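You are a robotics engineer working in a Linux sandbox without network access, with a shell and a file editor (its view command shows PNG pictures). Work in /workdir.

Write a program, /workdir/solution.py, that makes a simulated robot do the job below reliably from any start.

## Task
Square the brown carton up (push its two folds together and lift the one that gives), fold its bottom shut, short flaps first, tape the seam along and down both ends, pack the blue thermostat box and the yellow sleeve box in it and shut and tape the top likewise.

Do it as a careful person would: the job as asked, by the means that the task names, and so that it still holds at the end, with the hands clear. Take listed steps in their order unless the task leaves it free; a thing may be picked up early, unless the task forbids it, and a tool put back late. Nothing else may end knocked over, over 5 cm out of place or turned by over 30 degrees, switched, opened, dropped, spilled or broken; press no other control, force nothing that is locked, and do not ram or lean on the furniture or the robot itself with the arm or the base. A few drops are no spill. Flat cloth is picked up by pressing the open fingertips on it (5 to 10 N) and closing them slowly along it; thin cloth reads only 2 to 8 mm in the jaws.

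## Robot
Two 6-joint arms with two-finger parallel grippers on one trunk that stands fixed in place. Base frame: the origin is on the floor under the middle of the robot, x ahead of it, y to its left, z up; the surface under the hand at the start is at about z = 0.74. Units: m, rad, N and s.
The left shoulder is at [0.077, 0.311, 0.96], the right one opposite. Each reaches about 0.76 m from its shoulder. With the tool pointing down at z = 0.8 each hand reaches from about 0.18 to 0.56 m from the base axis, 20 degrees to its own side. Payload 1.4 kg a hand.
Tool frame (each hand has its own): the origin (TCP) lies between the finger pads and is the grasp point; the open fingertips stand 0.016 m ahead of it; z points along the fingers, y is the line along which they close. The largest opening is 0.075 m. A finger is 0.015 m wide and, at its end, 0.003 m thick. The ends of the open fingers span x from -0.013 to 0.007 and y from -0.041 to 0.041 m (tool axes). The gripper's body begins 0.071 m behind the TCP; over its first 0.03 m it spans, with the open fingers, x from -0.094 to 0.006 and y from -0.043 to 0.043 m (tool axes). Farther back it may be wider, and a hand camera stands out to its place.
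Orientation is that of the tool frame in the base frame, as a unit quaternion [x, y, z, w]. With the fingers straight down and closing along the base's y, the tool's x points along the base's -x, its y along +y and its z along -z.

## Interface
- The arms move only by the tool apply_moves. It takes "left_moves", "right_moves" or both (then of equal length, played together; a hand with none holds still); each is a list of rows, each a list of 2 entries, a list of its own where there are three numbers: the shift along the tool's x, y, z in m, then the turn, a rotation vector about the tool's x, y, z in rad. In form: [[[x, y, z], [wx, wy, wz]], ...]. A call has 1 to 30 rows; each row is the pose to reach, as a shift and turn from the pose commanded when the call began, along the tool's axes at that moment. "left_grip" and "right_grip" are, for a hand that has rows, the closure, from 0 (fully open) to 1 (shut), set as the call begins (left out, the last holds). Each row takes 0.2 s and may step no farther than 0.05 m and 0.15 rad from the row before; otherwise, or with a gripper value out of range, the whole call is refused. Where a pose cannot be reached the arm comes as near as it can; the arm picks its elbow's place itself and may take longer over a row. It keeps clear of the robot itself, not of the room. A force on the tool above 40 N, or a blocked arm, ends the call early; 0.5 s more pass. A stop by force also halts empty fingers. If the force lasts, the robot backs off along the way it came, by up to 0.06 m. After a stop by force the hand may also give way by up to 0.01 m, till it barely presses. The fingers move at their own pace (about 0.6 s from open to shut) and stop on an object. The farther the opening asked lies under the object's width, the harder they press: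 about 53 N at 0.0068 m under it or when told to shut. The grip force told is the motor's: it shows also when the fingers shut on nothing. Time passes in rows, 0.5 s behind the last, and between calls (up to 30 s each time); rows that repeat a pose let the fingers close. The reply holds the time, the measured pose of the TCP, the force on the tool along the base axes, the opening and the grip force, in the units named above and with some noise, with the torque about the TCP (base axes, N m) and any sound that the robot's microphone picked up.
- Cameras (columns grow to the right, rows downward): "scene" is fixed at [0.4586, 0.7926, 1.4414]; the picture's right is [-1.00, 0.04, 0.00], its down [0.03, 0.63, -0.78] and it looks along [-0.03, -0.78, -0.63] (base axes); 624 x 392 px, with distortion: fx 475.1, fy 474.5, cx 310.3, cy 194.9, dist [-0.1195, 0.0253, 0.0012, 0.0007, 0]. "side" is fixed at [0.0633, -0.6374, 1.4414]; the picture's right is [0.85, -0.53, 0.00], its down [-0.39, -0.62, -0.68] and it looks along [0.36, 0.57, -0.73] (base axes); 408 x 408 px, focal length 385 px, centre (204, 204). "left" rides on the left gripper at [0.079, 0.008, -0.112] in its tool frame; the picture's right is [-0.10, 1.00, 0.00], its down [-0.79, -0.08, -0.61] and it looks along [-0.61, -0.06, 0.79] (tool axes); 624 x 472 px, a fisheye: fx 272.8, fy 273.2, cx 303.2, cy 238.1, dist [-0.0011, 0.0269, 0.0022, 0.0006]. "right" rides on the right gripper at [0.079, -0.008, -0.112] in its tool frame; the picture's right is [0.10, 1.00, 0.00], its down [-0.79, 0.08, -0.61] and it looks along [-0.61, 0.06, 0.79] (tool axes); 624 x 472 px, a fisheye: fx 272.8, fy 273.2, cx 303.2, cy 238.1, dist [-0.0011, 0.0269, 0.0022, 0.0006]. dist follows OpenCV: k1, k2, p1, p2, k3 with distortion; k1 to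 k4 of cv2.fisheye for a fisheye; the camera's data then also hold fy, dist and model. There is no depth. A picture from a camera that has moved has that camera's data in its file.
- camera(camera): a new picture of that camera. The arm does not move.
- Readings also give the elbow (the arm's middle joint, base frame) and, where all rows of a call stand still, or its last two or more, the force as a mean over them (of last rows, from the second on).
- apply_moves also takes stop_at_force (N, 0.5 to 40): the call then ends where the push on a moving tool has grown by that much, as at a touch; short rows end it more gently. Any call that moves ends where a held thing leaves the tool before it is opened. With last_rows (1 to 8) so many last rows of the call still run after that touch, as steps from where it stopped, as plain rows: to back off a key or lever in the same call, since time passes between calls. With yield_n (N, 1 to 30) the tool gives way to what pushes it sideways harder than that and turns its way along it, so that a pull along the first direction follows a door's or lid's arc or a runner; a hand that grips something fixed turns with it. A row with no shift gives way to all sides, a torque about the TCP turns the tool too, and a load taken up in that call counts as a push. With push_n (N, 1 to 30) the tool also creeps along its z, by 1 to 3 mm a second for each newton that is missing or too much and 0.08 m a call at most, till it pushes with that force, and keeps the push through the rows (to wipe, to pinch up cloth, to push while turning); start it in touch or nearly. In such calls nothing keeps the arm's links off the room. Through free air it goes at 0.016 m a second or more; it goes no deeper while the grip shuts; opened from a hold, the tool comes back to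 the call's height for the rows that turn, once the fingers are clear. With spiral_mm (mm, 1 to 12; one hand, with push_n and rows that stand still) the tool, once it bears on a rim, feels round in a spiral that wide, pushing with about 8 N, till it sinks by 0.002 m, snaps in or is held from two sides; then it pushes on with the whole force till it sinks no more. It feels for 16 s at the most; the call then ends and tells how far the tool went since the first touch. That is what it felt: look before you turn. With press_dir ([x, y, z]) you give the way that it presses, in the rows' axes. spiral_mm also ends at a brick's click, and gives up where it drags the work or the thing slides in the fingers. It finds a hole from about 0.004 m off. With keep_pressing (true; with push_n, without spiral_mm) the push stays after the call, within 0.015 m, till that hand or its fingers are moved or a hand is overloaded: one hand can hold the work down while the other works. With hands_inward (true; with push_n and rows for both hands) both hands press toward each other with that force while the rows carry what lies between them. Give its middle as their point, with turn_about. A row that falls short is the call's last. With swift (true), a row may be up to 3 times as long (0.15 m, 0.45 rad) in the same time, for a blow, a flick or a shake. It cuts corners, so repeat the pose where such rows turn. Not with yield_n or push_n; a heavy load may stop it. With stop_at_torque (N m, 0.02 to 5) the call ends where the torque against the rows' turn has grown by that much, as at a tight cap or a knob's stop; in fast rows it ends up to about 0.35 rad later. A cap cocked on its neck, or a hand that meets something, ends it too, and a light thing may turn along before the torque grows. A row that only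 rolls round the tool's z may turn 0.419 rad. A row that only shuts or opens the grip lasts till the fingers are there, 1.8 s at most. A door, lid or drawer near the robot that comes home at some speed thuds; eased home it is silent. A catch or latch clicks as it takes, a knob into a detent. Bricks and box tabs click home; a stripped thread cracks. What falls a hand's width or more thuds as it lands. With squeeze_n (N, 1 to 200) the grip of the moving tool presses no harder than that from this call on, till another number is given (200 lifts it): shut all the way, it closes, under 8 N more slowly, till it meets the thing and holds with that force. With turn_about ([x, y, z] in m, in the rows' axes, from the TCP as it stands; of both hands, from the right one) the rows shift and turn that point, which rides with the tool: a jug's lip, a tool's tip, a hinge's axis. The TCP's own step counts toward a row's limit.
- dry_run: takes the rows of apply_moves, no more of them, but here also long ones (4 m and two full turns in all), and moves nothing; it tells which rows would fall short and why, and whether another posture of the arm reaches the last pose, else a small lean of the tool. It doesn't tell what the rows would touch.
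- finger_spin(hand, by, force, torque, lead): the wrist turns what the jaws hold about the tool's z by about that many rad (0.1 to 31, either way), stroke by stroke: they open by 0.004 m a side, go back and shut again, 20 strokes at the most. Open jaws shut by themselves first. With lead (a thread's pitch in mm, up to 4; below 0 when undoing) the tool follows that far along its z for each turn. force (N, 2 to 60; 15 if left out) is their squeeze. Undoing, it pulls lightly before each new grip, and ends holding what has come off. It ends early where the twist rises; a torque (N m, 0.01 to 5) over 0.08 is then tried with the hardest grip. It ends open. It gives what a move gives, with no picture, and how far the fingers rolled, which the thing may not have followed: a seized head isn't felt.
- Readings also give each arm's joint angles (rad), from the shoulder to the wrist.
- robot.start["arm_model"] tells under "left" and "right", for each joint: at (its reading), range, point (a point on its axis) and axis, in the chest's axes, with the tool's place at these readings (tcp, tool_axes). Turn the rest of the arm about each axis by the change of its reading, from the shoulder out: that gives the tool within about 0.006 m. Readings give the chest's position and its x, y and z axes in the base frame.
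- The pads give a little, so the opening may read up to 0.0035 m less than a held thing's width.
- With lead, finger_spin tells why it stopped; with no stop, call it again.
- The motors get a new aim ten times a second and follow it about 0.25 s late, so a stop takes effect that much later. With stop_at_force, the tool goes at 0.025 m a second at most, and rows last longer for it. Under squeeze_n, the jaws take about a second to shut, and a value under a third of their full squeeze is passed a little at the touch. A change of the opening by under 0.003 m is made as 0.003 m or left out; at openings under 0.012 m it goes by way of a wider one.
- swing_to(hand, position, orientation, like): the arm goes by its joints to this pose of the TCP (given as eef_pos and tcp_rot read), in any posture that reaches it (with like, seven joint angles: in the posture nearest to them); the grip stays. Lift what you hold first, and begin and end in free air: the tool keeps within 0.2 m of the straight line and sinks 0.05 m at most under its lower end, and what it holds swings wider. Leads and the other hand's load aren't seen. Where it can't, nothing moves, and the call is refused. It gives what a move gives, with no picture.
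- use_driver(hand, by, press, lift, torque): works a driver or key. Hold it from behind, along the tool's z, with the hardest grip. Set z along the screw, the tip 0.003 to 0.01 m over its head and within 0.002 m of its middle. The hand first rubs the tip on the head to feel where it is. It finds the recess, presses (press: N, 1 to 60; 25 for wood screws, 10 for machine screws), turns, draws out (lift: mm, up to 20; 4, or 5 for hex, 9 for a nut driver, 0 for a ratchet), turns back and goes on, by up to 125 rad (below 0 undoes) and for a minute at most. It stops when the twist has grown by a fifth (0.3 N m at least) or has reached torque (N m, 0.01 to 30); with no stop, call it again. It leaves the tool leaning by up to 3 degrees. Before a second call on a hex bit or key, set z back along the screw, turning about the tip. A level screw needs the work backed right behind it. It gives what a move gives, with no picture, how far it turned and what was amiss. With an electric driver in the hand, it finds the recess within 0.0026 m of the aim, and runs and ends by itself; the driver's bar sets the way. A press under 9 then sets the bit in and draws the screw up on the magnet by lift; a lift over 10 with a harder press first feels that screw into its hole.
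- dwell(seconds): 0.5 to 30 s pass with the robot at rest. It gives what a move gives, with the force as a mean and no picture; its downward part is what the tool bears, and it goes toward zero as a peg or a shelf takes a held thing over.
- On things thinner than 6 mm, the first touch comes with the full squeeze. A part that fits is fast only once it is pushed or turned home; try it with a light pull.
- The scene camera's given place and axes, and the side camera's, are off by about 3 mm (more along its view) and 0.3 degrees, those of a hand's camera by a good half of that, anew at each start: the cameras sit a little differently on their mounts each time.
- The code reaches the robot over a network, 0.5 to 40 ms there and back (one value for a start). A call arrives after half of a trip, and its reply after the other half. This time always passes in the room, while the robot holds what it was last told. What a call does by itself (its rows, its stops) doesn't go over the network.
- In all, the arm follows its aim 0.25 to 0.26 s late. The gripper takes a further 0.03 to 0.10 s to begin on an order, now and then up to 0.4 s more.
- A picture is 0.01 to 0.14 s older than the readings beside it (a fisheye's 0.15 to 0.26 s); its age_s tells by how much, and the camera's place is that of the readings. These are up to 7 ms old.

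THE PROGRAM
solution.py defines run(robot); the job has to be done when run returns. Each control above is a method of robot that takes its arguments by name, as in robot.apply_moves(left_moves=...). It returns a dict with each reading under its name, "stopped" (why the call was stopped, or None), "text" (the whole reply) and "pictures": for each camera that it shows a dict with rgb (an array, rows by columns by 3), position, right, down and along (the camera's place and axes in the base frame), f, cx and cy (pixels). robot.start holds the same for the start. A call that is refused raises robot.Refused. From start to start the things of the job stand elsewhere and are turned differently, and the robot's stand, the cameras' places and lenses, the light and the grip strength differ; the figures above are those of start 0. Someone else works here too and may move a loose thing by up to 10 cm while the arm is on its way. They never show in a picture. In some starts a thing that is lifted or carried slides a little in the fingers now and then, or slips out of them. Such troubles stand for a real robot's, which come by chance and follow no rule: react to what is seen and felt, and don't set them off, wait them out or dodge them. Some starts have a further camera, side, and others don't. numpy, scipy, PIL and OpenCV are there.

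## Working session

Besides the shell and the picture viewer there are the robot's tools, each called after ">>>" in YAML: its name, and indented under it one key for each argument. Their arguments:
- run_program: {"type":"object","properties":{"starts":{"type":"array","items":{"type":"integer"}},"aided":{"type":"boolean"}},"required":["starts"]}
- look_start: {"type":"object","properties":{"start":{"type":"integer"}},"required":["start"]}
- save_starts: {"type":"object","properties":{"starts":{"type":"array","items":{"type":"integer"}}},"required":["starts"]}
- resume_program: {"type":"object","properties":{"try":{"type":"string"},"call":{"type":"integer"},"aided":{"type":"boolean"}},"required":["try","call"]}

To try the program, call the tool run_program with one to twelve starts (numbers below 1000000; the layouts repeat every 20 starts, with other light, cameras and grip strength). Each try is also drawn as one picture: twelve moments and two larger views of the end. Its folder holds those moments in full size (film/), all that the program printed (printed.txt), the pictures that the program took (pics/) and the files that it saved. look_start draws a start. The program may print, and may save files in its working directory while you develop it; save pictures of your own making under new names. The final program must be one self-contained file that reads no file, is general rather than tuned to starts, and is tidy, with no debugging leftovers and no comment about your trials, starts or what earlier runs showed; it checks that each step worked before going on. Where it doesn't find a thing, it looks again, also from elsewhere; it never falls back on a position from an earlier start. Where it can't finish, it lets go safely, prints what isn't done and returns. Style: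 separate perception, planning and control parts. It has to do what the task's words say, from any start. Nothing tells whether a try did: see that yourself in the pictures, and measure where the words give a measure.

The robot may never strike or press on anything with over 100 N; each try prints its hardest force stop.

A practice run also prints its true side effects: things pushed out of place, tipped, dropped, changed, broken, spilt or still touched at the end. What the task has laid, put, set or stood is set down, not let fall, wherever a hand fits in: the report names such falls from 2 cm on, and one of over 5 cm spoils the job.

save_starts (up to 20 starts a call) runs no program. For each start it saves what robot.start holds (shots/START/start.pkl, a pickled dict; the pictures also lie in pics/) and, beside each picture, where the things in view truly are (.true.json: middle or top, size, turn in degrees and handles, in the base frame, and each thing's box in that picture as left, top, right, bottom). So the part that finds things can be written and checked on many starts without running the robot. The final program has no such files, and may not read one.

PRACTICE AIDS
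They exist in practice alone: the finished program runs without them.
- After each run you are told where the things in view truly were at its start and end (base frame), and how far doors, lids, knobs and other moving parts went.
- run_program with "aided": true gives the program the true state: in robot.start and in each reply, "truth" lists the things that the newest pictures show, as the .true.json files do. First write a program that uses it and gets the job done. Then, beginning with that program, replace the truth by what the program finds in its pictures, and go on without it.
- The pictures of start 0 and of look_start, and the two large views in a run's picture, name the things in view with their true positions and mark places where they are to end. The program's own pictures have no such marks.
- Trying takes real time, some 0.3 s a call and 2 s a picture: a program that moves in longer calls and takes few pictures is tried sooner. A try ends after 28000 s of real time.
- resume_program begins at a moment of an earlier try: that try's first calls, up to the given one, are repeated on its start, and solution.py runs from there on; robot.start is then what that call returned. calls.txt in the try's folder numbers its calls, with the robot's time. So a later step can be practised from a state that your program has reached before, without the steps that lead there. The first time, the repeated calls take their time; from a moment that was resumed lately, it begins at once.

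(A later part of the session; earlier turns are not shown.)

View /workdir/v/a.png

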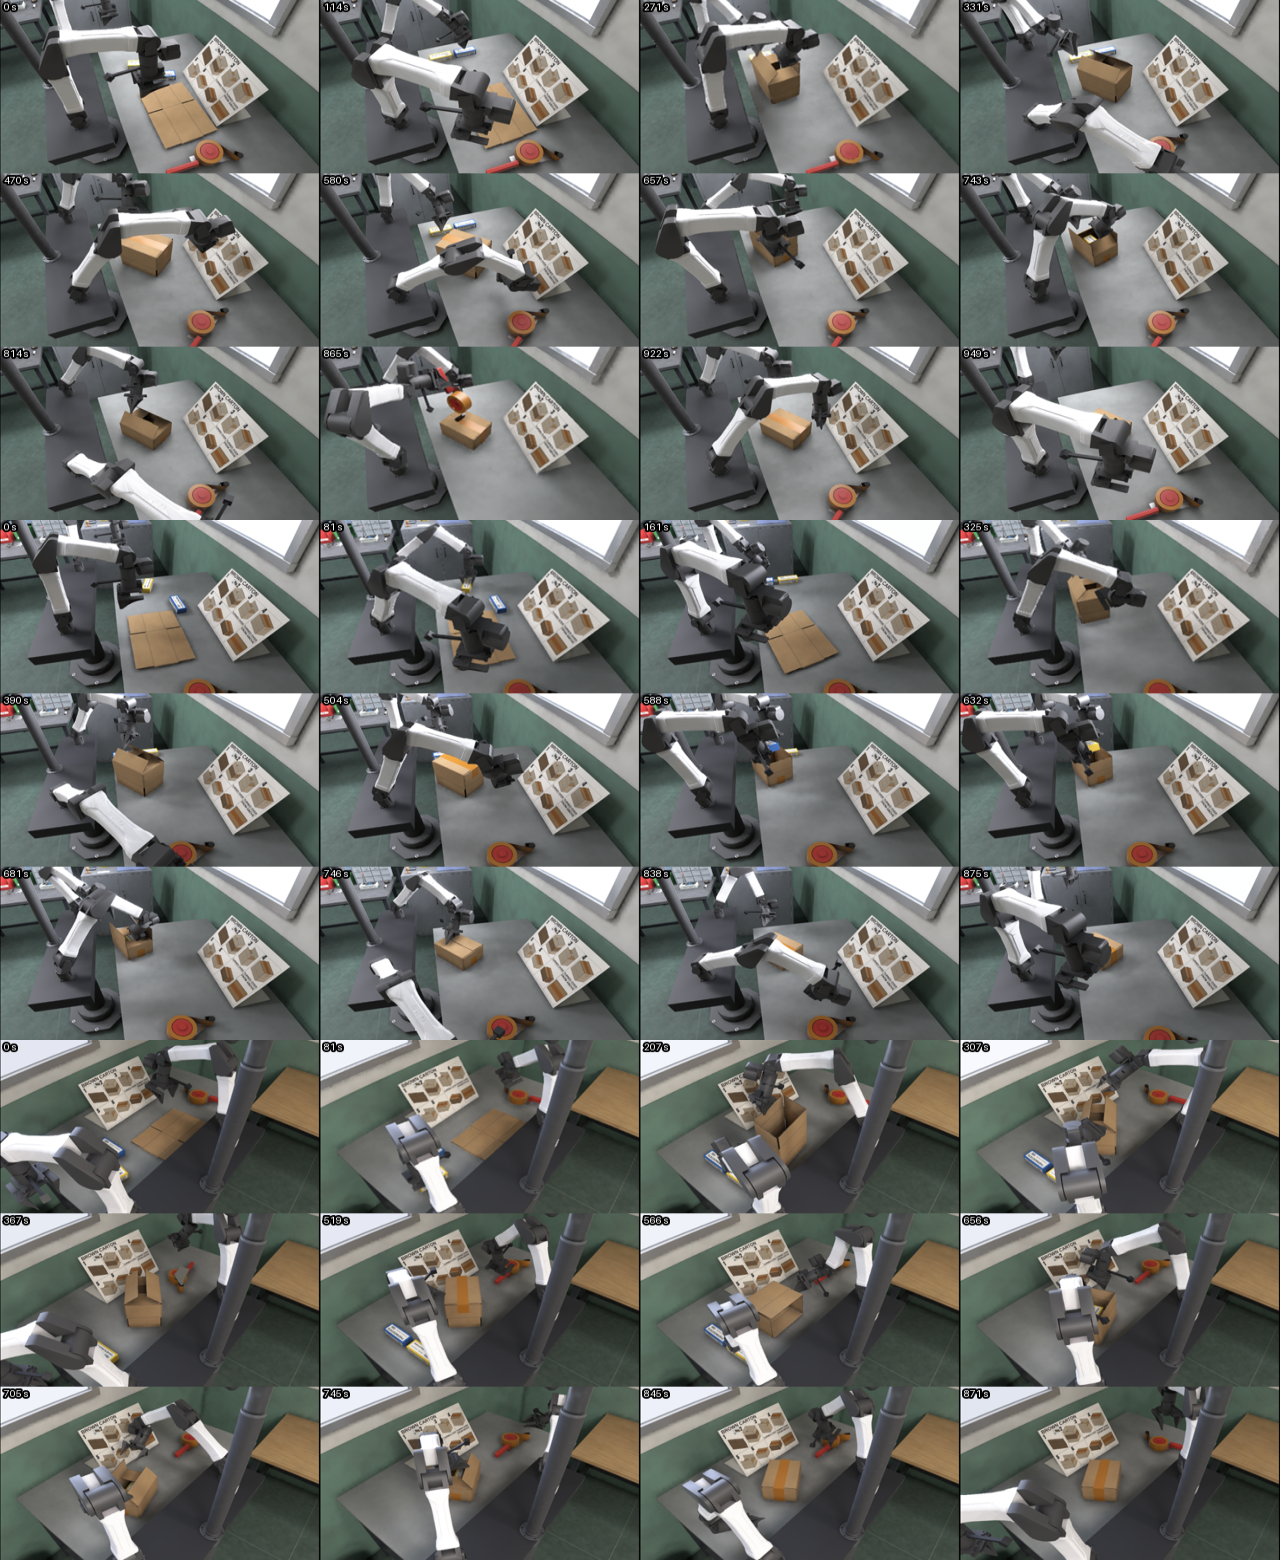

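```bash
cd /workdir && cat src/d_plan.py && sed -n 1,330p src/e_ways.py
```

```text
# ---------------------------------------------------------------------------------------------
# Planning
# ---------------------------------------------------------------------------------------------

WANTED_GAP = 0.025
MAST_ZONE = MAST.grown(0.018)
HAND_SPHERES = len(hand_spheres(0))


class Room:
    """What one arm has to keep clear of: the table, the robot, blocks and the other arm, which is
    given as its room and its joint angles."""

    def __init__(self, arm, tool_spheres, blocks, other=None):
        self.arm, self.tool_spheres, self.blocks, self.other = arm, tool_spheres, blocks, other

    def true_and_reckoned(self, q):
        """The arm's spheres as it truly stands with its load, and as the robot reckons them."""
        return (self.arm.spheres(q, self.tool_spheres),
                IDEAL[self.arm.hand].spheres(q, self.tool_spheres[:HAND_SPHERES]))

    def gap(self, q, table=TABLE):
        """The least distance to anything, for arrays of joint angles."""
        true, reckoned = own = self.true_and_reckoned(q)
        gaps = [(true[0][..., 2] - true[1]).min(axis=-1) - table]
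        for (centres, radii), blocks in zip(own, (self.blocks + [SHELF], [SHELF, MAST_ZONE])):
            gaps += [(block.distance(centres) - radii).min(axis=-1) for block in blocks]
        centres, radii = reckoned[0][..., -HAND_SPHERES:, :], reckoned[1][-HAND_SPHERES:]
        gaps += [(block.distance(centres) - radii).min(axis=-1) for block in SHOULDERS]
        if self.other:
            gaps.append(gap_between(own, self.other[0].true_and_reckoned(self.other[1])))
        return np.min(gaps, axis=0)

    def gap_to(self, q, other, other_q):
        return gap_between(self.true_and_reckoned(q), other.true_and_reckoned(other_q))


def gap_between(one_arm, other_arm):
    gaps = []
    for (a, a_radii), (b, b_radii) in zip(one_arm, other_arm):
        squares = ((a ** 2).sum(axis=-1)[..., None] + (b ** 2).sum(axis=-1)[..., None, :]
                   - 2 * a @ np.swapaxes(b, -1, -2))
        apart = np.sqrt(np.maximum(squares, 0)) - a_radii[:, None] - b_radii
        gaps.append(apart.min(axis=(-1, -2)))
    return np.minimum(*gaps)


def ease(rooms, ways):
    """How easily the arms take their poses, stage by stage: the least of all gaps (the fingers may
    touch the table) and of the joints' margins, counted as gaps."""
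    q = {hand: np.array([rooms[hand].arm.joints(pose) for pose in ways[hand]]) for hand in ways}
    margin = min(rooms[hand].arm.margin(q[hand]).min() for hand in ways)
    worst = min(np.interp(margin, (-1, -0.12, 0.05, 1), (-0.03, 0, 0.005, 0.1)),
                *[rooms[hand].gap(q[hand], TABLE - 0.025).min() for hand in ways])
    if len(ways) == 2:
        worst = min(worst, rooms["left"].gap_to(q["left"], rooms["right"], q["right"]).min())
    return worst


def choose(options, rate, what, enough=0.02, least=-0.007):
    """The first option that rates high enough, or else the best. The arms' spheres are a little
    larger than the arms, so a slight overlap will do at a pinch."""
    best, best_rating = None, least
    for option in options:
        rating = rate(option)
        if rating > best_rating:
            best, best_rating = option, rating
        if rating >= enough:
            break
    if best is None:
        raise Trouble(f"the arms have no room to {what}")
    log("choose", what, best if isinstance(best, tuple) and np.isscalar(best[0]) else "", round(best_rating, 3)) #dev
    return best


def sample_routes(knots, count):
    """Evenly spread joint angles (routes, count, 6) along routes (routes, knots, 6)."""
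    legs = np.abs(np.diff(knots, axis=1)).max(axis=-1) + 1e-6
    marks = np.cumsum(legs, axis=1) - legs
    along = np.linspace(0, 1, count)[None] * legs.sum(axis=1)[:, None]
    shares = np.clip((along[:, :, None] - marks[:, None]) / legs[:, None], 0, 1)
    return knots[:, :1] + shares @ np.diff(knots, axis=1)


Route = namedtuple("Route", "lack length knots")


class RouteSearch:
    """A random search for joint-space knots from a start to a goal."""

    def __init__(self, room, start, goal):
        self.room, self.rng = room, np.random.default_rng(0)
        self.ends = [(q, room.gap(q) - 0.003) for q in (start, goal)]
        self.best = self.direct = self._rated(np.array([start, goal]))

    def _lacks(self, knots, count):
        """By how much each route falls short of the gap that it should keep."""
        q, needed = sample_routes(knots, count), WANTED_GAP
        for end, gap in self.ends:
            needed = np.minimum(needed, gap + 0.03 * np.abs(q - end).max(axis=-1))
        return (needed - self.room.gap(q)).max(axis=1, initial=0)

    def _lengths(self, knots):
        """How far the joints turn and, above all, how far the hand and its load travel."""
        tcp, tool = self.room.arm.links(sample_routes(knots, 12))[3]
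        places = tcp + tool @ self.room.tool_spheres[:, :3].mean(axis=0)
        return sum(np.linalg.norm(np.diff(way, axis=1), axis=-1).sum(axis=1)
                   for way in (knots, 10 * places))

    def _rated(self, knots):
        return Route(self._lacks(knots[None], 80)[0], self._lengths(knots[None])[0], knots)

    def improve(self, vias, spread):
        """Tries routes with so many knots on the way, scattered round the best one."""
        middle = self.best.knots
        if len(middle) != vias + 2:
            middle = sample_routes(middle[None], vias + 2)[0]
        scatter = self.rng.normal(size=(300, vias + 2, 6)) * [0.7, 0.7, 0.7, 1, 1, 1]
        knots = np.clip(middle + spread * scatter, JOINT_LOW + 0.15, JOINT_HIGH - 0.15)
        knots[:, [0, -1]] = self.direct.knots
        knots = knots[np.argsort(self._lengths(knots))[:160]]
        knots = knots[np.argsort(self._lacks(knots, 14), kind="stable")[:20]]
        for route in map(self._rated, knots):
            self.best = min(self.best, route, key=lambda r: (r.lack, r.length))
            if route.lack == 0:
                break


def find_route(room, start, goal):
    """Knots that keep clear, on as short a way as is found."""
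    routes = RouteSearch(room, start, goal)
    for vias, spread in ((1, 0.15), (2, 0.12), (3, 0.1), (1, 0.45), (2, 0.3), (3, 0.08), (2, 0.55),
                         (3, 0.4), (3, 0.7), (3, 0.15)):
        if routes.best.lack > 0:
            routes.improve(vias, spread)
    if routes.best.lack > 0.012:
        raise Trouble(f"there is no clear way for the {room.arm.hand} arm")
    for spread in (0.25, 0.2, 0.15, 0.1, 0.1):
        if routes.best.length > 1.25 * routes.direct.length:
            routes.improve(len(routes.best.knots) - 2, spread)
    return routes.best.knots


def viewpoints(room, mount, target, near=0.2, far=0.42, steepness=35, aside=0.4):
    """Clear postures in which the hand's camera has the target in view, above its fingers.
    Returns their joint angles and the camera's places."""
    low, high = [-1.2, -0.6, 0.7, -1.2, 0.35, -1.85], [1.3, 1.5, 2.4, 1.35, 2.8, 1.85]
    q = np.random.default_rng(0).uniform(low, high, (70000, 6))
    tcp, tool = room.arm.links(q)[3]
    places = tcp + tool @ mount.p
    distance = np.linalg.norm(target - places, axis=1)
    sight = np.einsum("nij,ni->nj", tool @ mount.R, unit(target - places))
    good = ((distance > near) & (distance < far) & (sight[:, 2] > 0)
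            & (places[:, 2] - target[2] > distance * sin(steepness))
            & (np.abs(sight[:, 0]) < aside) & (np.abs(sight[:, 1] + 0.3) < 0.17))
    q, places = q[good], places[good]
    clear = (room.gap(q) > 0.045) & np.isinf(cast(target, places - target, [SHELF]))
    if not clear.any():
        raise Trouble(f"the {room.arm.hand} hand finds no place to look from")
    return q[clear], places[clear]


def spread_out(postures, start, count):
    """Some postures that differ much from each other, each followed by the nearest."""
    chosen = [postures[np.argmin(np.linalg.norm(postures - start, axis=1))]]
    while len(chosen) < count:
        apart = np.linalg.norm(postures[:, None] - chosen, axis=-1).min(axis=1)
        chosen.append(postures[np.argmax(apart)])
    tour = [start]
    while chosen:
        tour.append(chosen.pop(np.argmin(np.linalg.norm(chosen - tour[-1], axis=1))))
    return tour[1:]


# ---------------------------------------------------------------------------------------------
# Planning: the hands' ways for loose things
# ---------------------------------------------------------------------------------------------

def from_first(ways):
    """A plan whose stances are the first poses of the hands' ways."""
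    return {hand: way[0] for hand, way in ways.items()}, ways


def possible(plan, *arguments):
    with suppress(Trouble):
        plan(*arguments)
        return True
    return False


def tip_at(point, R):
    """The tool's pose with its fingertips at a point."""
    return Pose(point - R @ FINGERTIP, R)


def pressing(point, R, force):
    return Press(tip_at(point, R), force, point)


def hover(pose, height=0.035):
    """The pose from which a grasp is reached, and by which it is left."""
    return pose.backed(0.035).raised(height)


def grasp_ease(rooms, hand, pose):
    return ease(rooms, {hand: [pose, hover(pose, 0.01)]})


def plan_taking(cell, thing, hand, plan, *arguments):
    """plan(cell, thing, hand, *arguments) gives a grasp, as the tool's pose in the thing's frame,
    and the details of where the thing is to go."""
    grasp, details = plan(cell, thing, hand, *arguments)
    return {hand: hover(thing.base @ grasp)}, (grasp, details)


SLOTS = [(x, 0.205, yaw) for x in (0.335, 0.495) for yaw in (0, 180)]
HANDOVERS = [(x, y, yaw + turn) for x, y, yaw, turn in product(
    (0.42, 0.36, 0.48), (0.0, -0.04), (0, 30, 60, -30), (0, 180))]


def in_slot(box):
    return (not box.on_side and abs(wrap(box.yaw, 180)) < 12
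            and any(np.hypot(box.x - x, box.y - y) < 0.02 for x, y, _ in SLOTS))


def clear_places(cell, thing, spots):
    """Those of the spots (x, y, yaw) at which a thing would lie clear of all others, as poses."""
    bulk = thing.base.inv() @ np.vstack([block.spheres()[:, :3] for block in thing.solids()])
    return [place for place in (on_table(*spot) for spot in spots) if not any(
        block.distance(place @ bulk).min() < 0.03 for block in cell.obstacles(thing.name))]


def plan_move(cell, thing, hand, spots):
    """A grasp and a place, at one of the spots, with which this hand can move a thing."""
    rooms = cell.rooms(thing.name, opening=OPEN)
    clear = clear_places(cell, thing, sorted(spots, key=lambda spot: abs(spot[0] - thing.x) > 0.09))

    def ratings(grasp):
        return [min(grasp_ease(rooms, hand, place @ grasp), 0.015) for place in clear]

    def rate(grasp):
        rating = grasp_ease(rooms, hand, thing.base @ grasp)
        return min(rating, max(ratings(grasp), default=-1)) if rating > 0 else rating

    grasp = choose(thing.grasps(), rate, f"move the {thing.name}", 0.015, 0.006)
    return grasp, clear[np.argmax(ratings(grasp))]


def spare_place(cell, hand):
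    """Where a hand puts its thing back. A box that had no clear place on the table gets one."""
    held, back, rooms = cell.held[hand], cell.taken_from[hand], cell.rooms(opening=OPEN)
    if held.name not in BOXES:
        return back
    spot = (*back.p[:2], back.yaw) if back.p[2] < TABLE + CARD else SLOTS[0]
    return choose(clear_places(cell, held, [spot, *SLOTS, *HANDOVERS]) + [on_table(*spot)],
                  lambda place: ease(rooms, {hand: [place.raised(0.035) @ held.base.inv()]}),
                  f"put the {held.name} down", 0.005, -1)


def plan_laying_flat(cell, thing, hand):
    """A grasp, and the poses that tip a thing over a long edge. That edge is drawn back meanwhile,
    so that the thing ends in its old place, or else farther from the table's side."""
    if not thing.on_side:
        raise Trouble(f"the {thing.name} is not on its side")
    rooms, inward = cell.rooms(thing.name, opening=OPEN), Y * min(0.185 - thing.y, 0)

    def way(grasp, y):
        edge, side = thing.base.raised(0.004) @ Pose(Y * y), np.sign(y)
        tipped = (edge @ Pose(-0.047 * side * Y, rx(-48 * side))).shifted(inward)
        poses = [edge.toward(tipped, share) @ grasp.shifted(-Y * y) for share in (0, 0.3, 0.7, 1)]
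        return poses + [poses[-1].backed(0.05)]

    options = ((grasp, way(grasp, y)) for grasp in thing.grasps() for y in thing.tipping_edges())
    return choose(options, lambda o: ease(rooms, {hand: o[1]}), f"tip the {thing.name}", 0.012, 0)


def raking_way(block, out, dip):
    """A fingertip's poses that hook behind a block and draw it in."""
    R = frame(cos(dip) * out - sin(dip) * Z, -out)
    edge = np.min(block.half / (np.abs(out @ block.pose.R) + 1e-9))
    stages = ((0, 0.07), (0.03, 0.06), (0.03, 0.02), (-0.06, 0.02), (-0.055, 0.07))
    return [tip_at([*block.pose.p[:2], TABLE + z] + out * (edge + beyond), R)
            for beyond, z in stages]


def dragging_way(block, out, arm, dip, side):
    """The same with the fingertip pressed on its top, which the outstretched arm reaches sooner."""
    top = block.pose @ (Z * block.half)
    ahead = unit((top - arm.base) * [1, 1, 0])
    R = frame(cos(dip) * ahead - sin(dip) * Z, side * np.cross(Z, ahead))
    end = top - 0.08 * out
    return [tip_at(top + 0.04 * Z, R), tip_at(top, R), pressing(top, R, -6 * Z),
            pressing(end, R, -6 * Z - 3 * out), tip_at(end, R), tip_at(end + 0.04 * Z, R)]


def plan_raking(cell, thing):
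    rooms, blocks = cell.rooms(thing.name), thing.solids()
    x, y, _ = blocks[-1].pose.p
    out = unit([x - 0.25, y - np.clip(y + 0.15, -0.4, 0), 0])
    options = [{hand: raking_way(blocks[-1], out, dip)}
               for dip, hand in product((65, 55, 48, 42), HANDS)]
    options += [{hand: dragging_way(blocks[0], out, rooms[hand].arm, dip, side)}
                for dip, hand, side in product((55, 47, 40, 33), HANDS, (1, -1))]
    return from_first(choose(options, lambda o: ease(rooms, o), f"reach the {thing.name}", 0.012))


# ---------------------------------------------------------------------------------------------
# Planning: squaring the carton up, moving it and turning it over
# ---------------------------------------------------------------------------------------------

def drawn_back(cell, carton, gap=0.015):
    """The carton, as much nearer to the robot as it needs to be to keep off the leaflet."""
    if "leaflet" not in cell.things:
        return carton
    corners = cell.things["leaflet"].board.inv() @ carton.hull().corners()
    return carton.but(x=carton.x - max(0, (corners[:, 0].max() + gap) / cos(28)))


def flat_place(cell):
    """Where the flat carton is opened: well away from the robot, with room at its right fold."""
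    rooms = cell.rooms(*cell.things)
    places = [drawn_back(cell, FLAT.but(x=0.42, y=-0.145, yaw=yaw)) for yaw in (-15, -8, 0)]
    return choose(sorted(places, key=lambda carton: 0.001 * carton.yaw - carton.x),
                  lambda carton: ease(rooms, {"right": [Folds(carton).right(0, out=0.025)]}),
                  "open the carton", 0, -1)


def sliding_way(carton, goal, hand, azimuth, dip, x):
    R = frame(heading(azimuth, dip), -X)
    spots = [carton.base.toward(goal.base, share) @ [x, 0.13 * SIDE[hand], 0.009]
             for share in np.linspace(0, 1, 5)]
    drag = 2.5 * unit(spots[-1] - spots[0])
    return ([tip_at(spots[0] + 0.05 * Z, R), tip_at(spots[0], R), pressing(spots[0], R, -7 * Z)]
            + [pressing(spot, R, drag - 7 * Z) for spot in spots[1:]]
            + [tip_at(spots[-1], R), tip_at(spots[-1] + 0.06 * Z, R)])


def plan_sliding(cell, carton, goal):
    rooms, what = cell.rooms("carton"), "slide the carton"
    styles = [*product((-60, -80), (60, 50, 40), (0, -0.03, 0.03, 0.07)),
              *product((-100, -115), (70,), (0, -0.03, 0.03))]
    left = choose((sliding_way(carton, goal, "left", *style) for style in styles),
                  lambda way: ease(rooms, {"left": way[1:]}), what, 0.025)
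    right = choose((sliding_way(carton, goal, "right", *style)
                    for style in product((30, 90, 140), (75, 60), (0, 0.03, 0.06))),
                   lambda way: ease(rooms, {"left": left[1:], "right": way[1:]}), what, 0.022)
    return from_first({"left": left, "right": right})


class Folds:
    """The poses in which the edges of the fingertips bear right on the lying carton's two folds.
    Only there does a squeeze open it. 'lag' is how much higher each hand feels the table."""

    def __init__(self, carton):
        self.front = carton.base @ Pose(Y * (WIDTH * cos(carton.wall) + LENGTH) / 2)
        self.lag = dict.fromkeys(HANDS, 0.0)

    def edge(self, hand, spot, force):
        R = self.front.R @ frame(heading(-80, 37) if hand == "left" else heading(85, 45), -X)
        tip = self.front.raised(self.lag[hand]) @ spot - 0.003 * R[:, 1] * np.sign(R[2, 1])
        return pressing(tip, R, self.front.R @ force)

    @staticmethod
    def chord(wall):
        return np.array([0, -LENGTH - WIDTH * cos(wall), CARD + WIDTH * sin(wall)])

    def left(self, push=0.0, out=0.0, down=0.0):
        return self.edge("left", [0, out, 0.0048], [0, -push, -down])

    def right(self, wall, push=0.0, out=0.0):
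        chord = self.chord(wall)
        return self.edge("right", chord - out * Y, -push * unit(chord))

    def squeezing(self, walls, push):
        return {"left": [self.left(0.8 * push, down=3)],
                "right": [self.right(wall, push) for wall in walls]}

    def astride(self, wall, push=0.0, out=0.0):
        """The right hand's half-open jaws astride the raised fold, with a tip on either wall."""
        dip, opening = max(45, wall / 2), OPEN * (1 - AJAR)
        R, depth = self.front.R @ frame(heading(85, dip), -X), opening * cos(dip)
        inward = depth / np.tan(max(wall, dip) * DEG) + opening * sin(dip) / 2
        tips = self.front @ (self.chord(wall) + [0, inward - out, (CARD - depth) / 2])
        return pressing(tips, R, push * R[:, 2])

    def outside(self, wall, pose):
        """How far a pose of the right hand is outside the fold of a carton that is open so far."""
        return (pose.p - self.right(wall).p) @ self.front.R @ unit(self.chord(wall))


def plan_opening(_cell, carton):
    folds = Folds(carton)
    return {"left": folds.left(out=0.025).raised(0.04),
            "right": folds.right(carton.wall, out=0.025).raised(0.035)}, folds


def plan_creasing_walls(_cell, carton):
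    folds = Folds(carton)
    return {"left": folds.left(out=0.025).raised(0.02),
            "right": folds.astride(carton.wall, out=0.06).raised(0.02)}, folds


STANDING_PLACES = [Carton(x=0.345, y=-0.08, yaw=9), Carton(x=0.345, y=-0.1, yaw=6)]
EDGE_GRIPS = [Pose([0, along, 0.06], rx(skew) @ frame(-Z, side * Y))
              for skew, along, side in product((30, 15, 0, 45), (0.035, 0), (-1, 1))]


def tipping(carton, goal, first_bend, grip):
    """The right hand's poses that take the lying carton by its upper flap and stand it up. That
    flap keeps part of its first bend, so the hand turns ahead by as much. The flap that the carton
    tips over must not drag on the table, or it is bent."""
    edge = np.array([-WIDTH * sin(carton.wall) / 2 - CARD, 0, -HEIGHT / 2 - FLAP])
    hinge, kept, poses = carton.pose.inv() @ carton.hinge("far"), first_bend - 19, []
    for angle, bend, lift in ((0, first_bend, 0), (20, kept + 2, 0), (45, kept, 0.012),
                              (60, min(kept, 30), 0.012), (75, kept / 3, 0.007), (90, -3, 0.003)):
        share = min(angle / 60, 1)
        R = rz(carton.yaw + share * (goal.yaw - carton.yaw)) @ ry(angle - 90)
        foot = (1 - share) * (carton.pose @ edge) + share * (goal.pose @ edge) + lift * Z
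        poses.append(Pose(foot - R @ edge, R) @ hinge @ Pose(R=ry(bend)) @ grip)
    low = poses[0].raised(0.012 - 0.06 * sin(first_bend))
    return [low.shifted(-0.04 * carton.base.R[:, 0]), low] + poses


def plan_standing_up(cell, carton):
    wide, shut = cell.rooms("carton", opening=OPEN), cell.rooms("carton")
    goals = [place.sheared(carton.wall, "far") for place in STANDING_PLACES]
    goal, way = choose(
        ((goal, tipping(carton, goal, bend, grip))
         for goal, bend, grip in product(goals, (32, 45, 55), EDGE_GRIPS)),
        lambda o: min(ease(wide, {"right": o[1][:3]}), ease(shut, {"right": o[1][3:]})),
        "stand the carton up", 0.022)
    return {"right": way[0]}, (goal, way)


def plan_drawing_in(cell, carton, place):
    rooms = cell.rooms("carton", opening=OPEN)
    goal = carton.at(place.sheared(carton.wall, "far").base)
    first, last = (c.flap("far", carton.far) for c in (carton, goal))
    grips = [Pose(grip.p, ry(-lean) @ grip.R) for lean in (0, 12) for grip in EDGE_GRIPS]
    way = choose(([(first @ grip).backed(0.05), first @ grip, last @ grip] for grip in grips),
                 lambda w: ease(rooms, {"right": w}), "take the far flap", 0.015, -0.005)
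    return {"right": way[0]}, (goal, way)


def truing_way(carton, goal, style):
    """The left fingertip's poses that push the near wall along until the walls are at the goal."""
    def push(wall, out=0.0):
        point = carton.sheared(wall, "far").walls()["left"][1] @ [0.005 + out, 0.05, 0.03]
        return tip_at(point, carton.base.R @ frame(heading(*style), -X))

    return [push(carton.wall, 0.035)] + [push(wall) for wall in np.linspace(carton.wall, goal, 6)]


def plan_truing(cell, carton):
    if carton.lying:
        raise Trouble("the carton has not stood up")
    rooms, held = cell.rooms("carton"), [cell.body.pose("right")] * 7
    style = choose(product((-80, -65, -50), (35, 25, 45)),
                   lambda s: ease(rooms, {"left": truing_way(carton, 110, s), "right": held}),
                   "square the carton")
    return {"left": truing_way(carton, 90, style)[0]}, style


PACKING_PLACE = {"x": 0.365, "y": -0.005, "yaw": 20.0}


def between_tips(hand, pivot, yaw, pitch, force=0.0, out=0.0):
    """A fingertip on the carton's end wall, on the line along the seam through a pivot."""
    outward = rz(yaw) @ Y * SIDE[hand]
    R = rz(yaw) @ ry(-pitch) @ frame([0, -SIDE[hand], -1], -X)
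    return pressing(pivot + outward * (LENGTH / 2 + 0.004 + out), R, -force * outward)


def squeezing_way(hand, stages):
    """A hand's poses that squeeze the carton, take it through stages (pivot, yaw, pitch) and let
    it go."""
    way = [between_tips(hand, *stages[0], 0, out) for out in (0.035, 0.005)]
    for a, b in zip(stages, stages[1:]):
        way += [between_tips(hand, *[u + share * (v - u) for u, v in zip(a, b)], 7)
                for share in (0, 0.33, 0.67)]
    return way + [between_tips(hand, *stages[-1], force, out)
                  for force, out in ((7, 0), (0, 0.003), (0, 0.035))]


def plan_squeezing(cell, options):
    """Each hand picks its own from these lists of stages."""
    rooms = cell.rooms("carton")
    return from_first({hand: choose((squeezing_way(hand, stages) for stages in options),
                                    lambda way: ease(rooms, {hand: way}),
                                    "take the carton between them", 0.012) for hand in HANDS})


def plan_rolling(cell, carton, goal, landed, spot, goal_spot):
    """Takes the carton by a spot on the near side of its end walls, and rolls it a quarter turn
    away from the robot; its weight swings it the way that the hands turn. Then it is slid from
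    where it has landed to its goal."""
    first, down, last = carton.pose @ spot, landed.pose @ goal_spot, goal.pose @ goal_spot
    corners = (carton.hull().corners() - first) @ carton.base.R
    radius = np.hypot(corners[:, 0].max(), corners[:, 2].min())
    ready = np.array([np.clip(first[0], 0.365, 0.39), down[1], first[2]])
    high = np.array([down[0] - 0.42 * radius, down[1], TABLE + radius + 0.01])
    return plan_squeezing(cell, [
```

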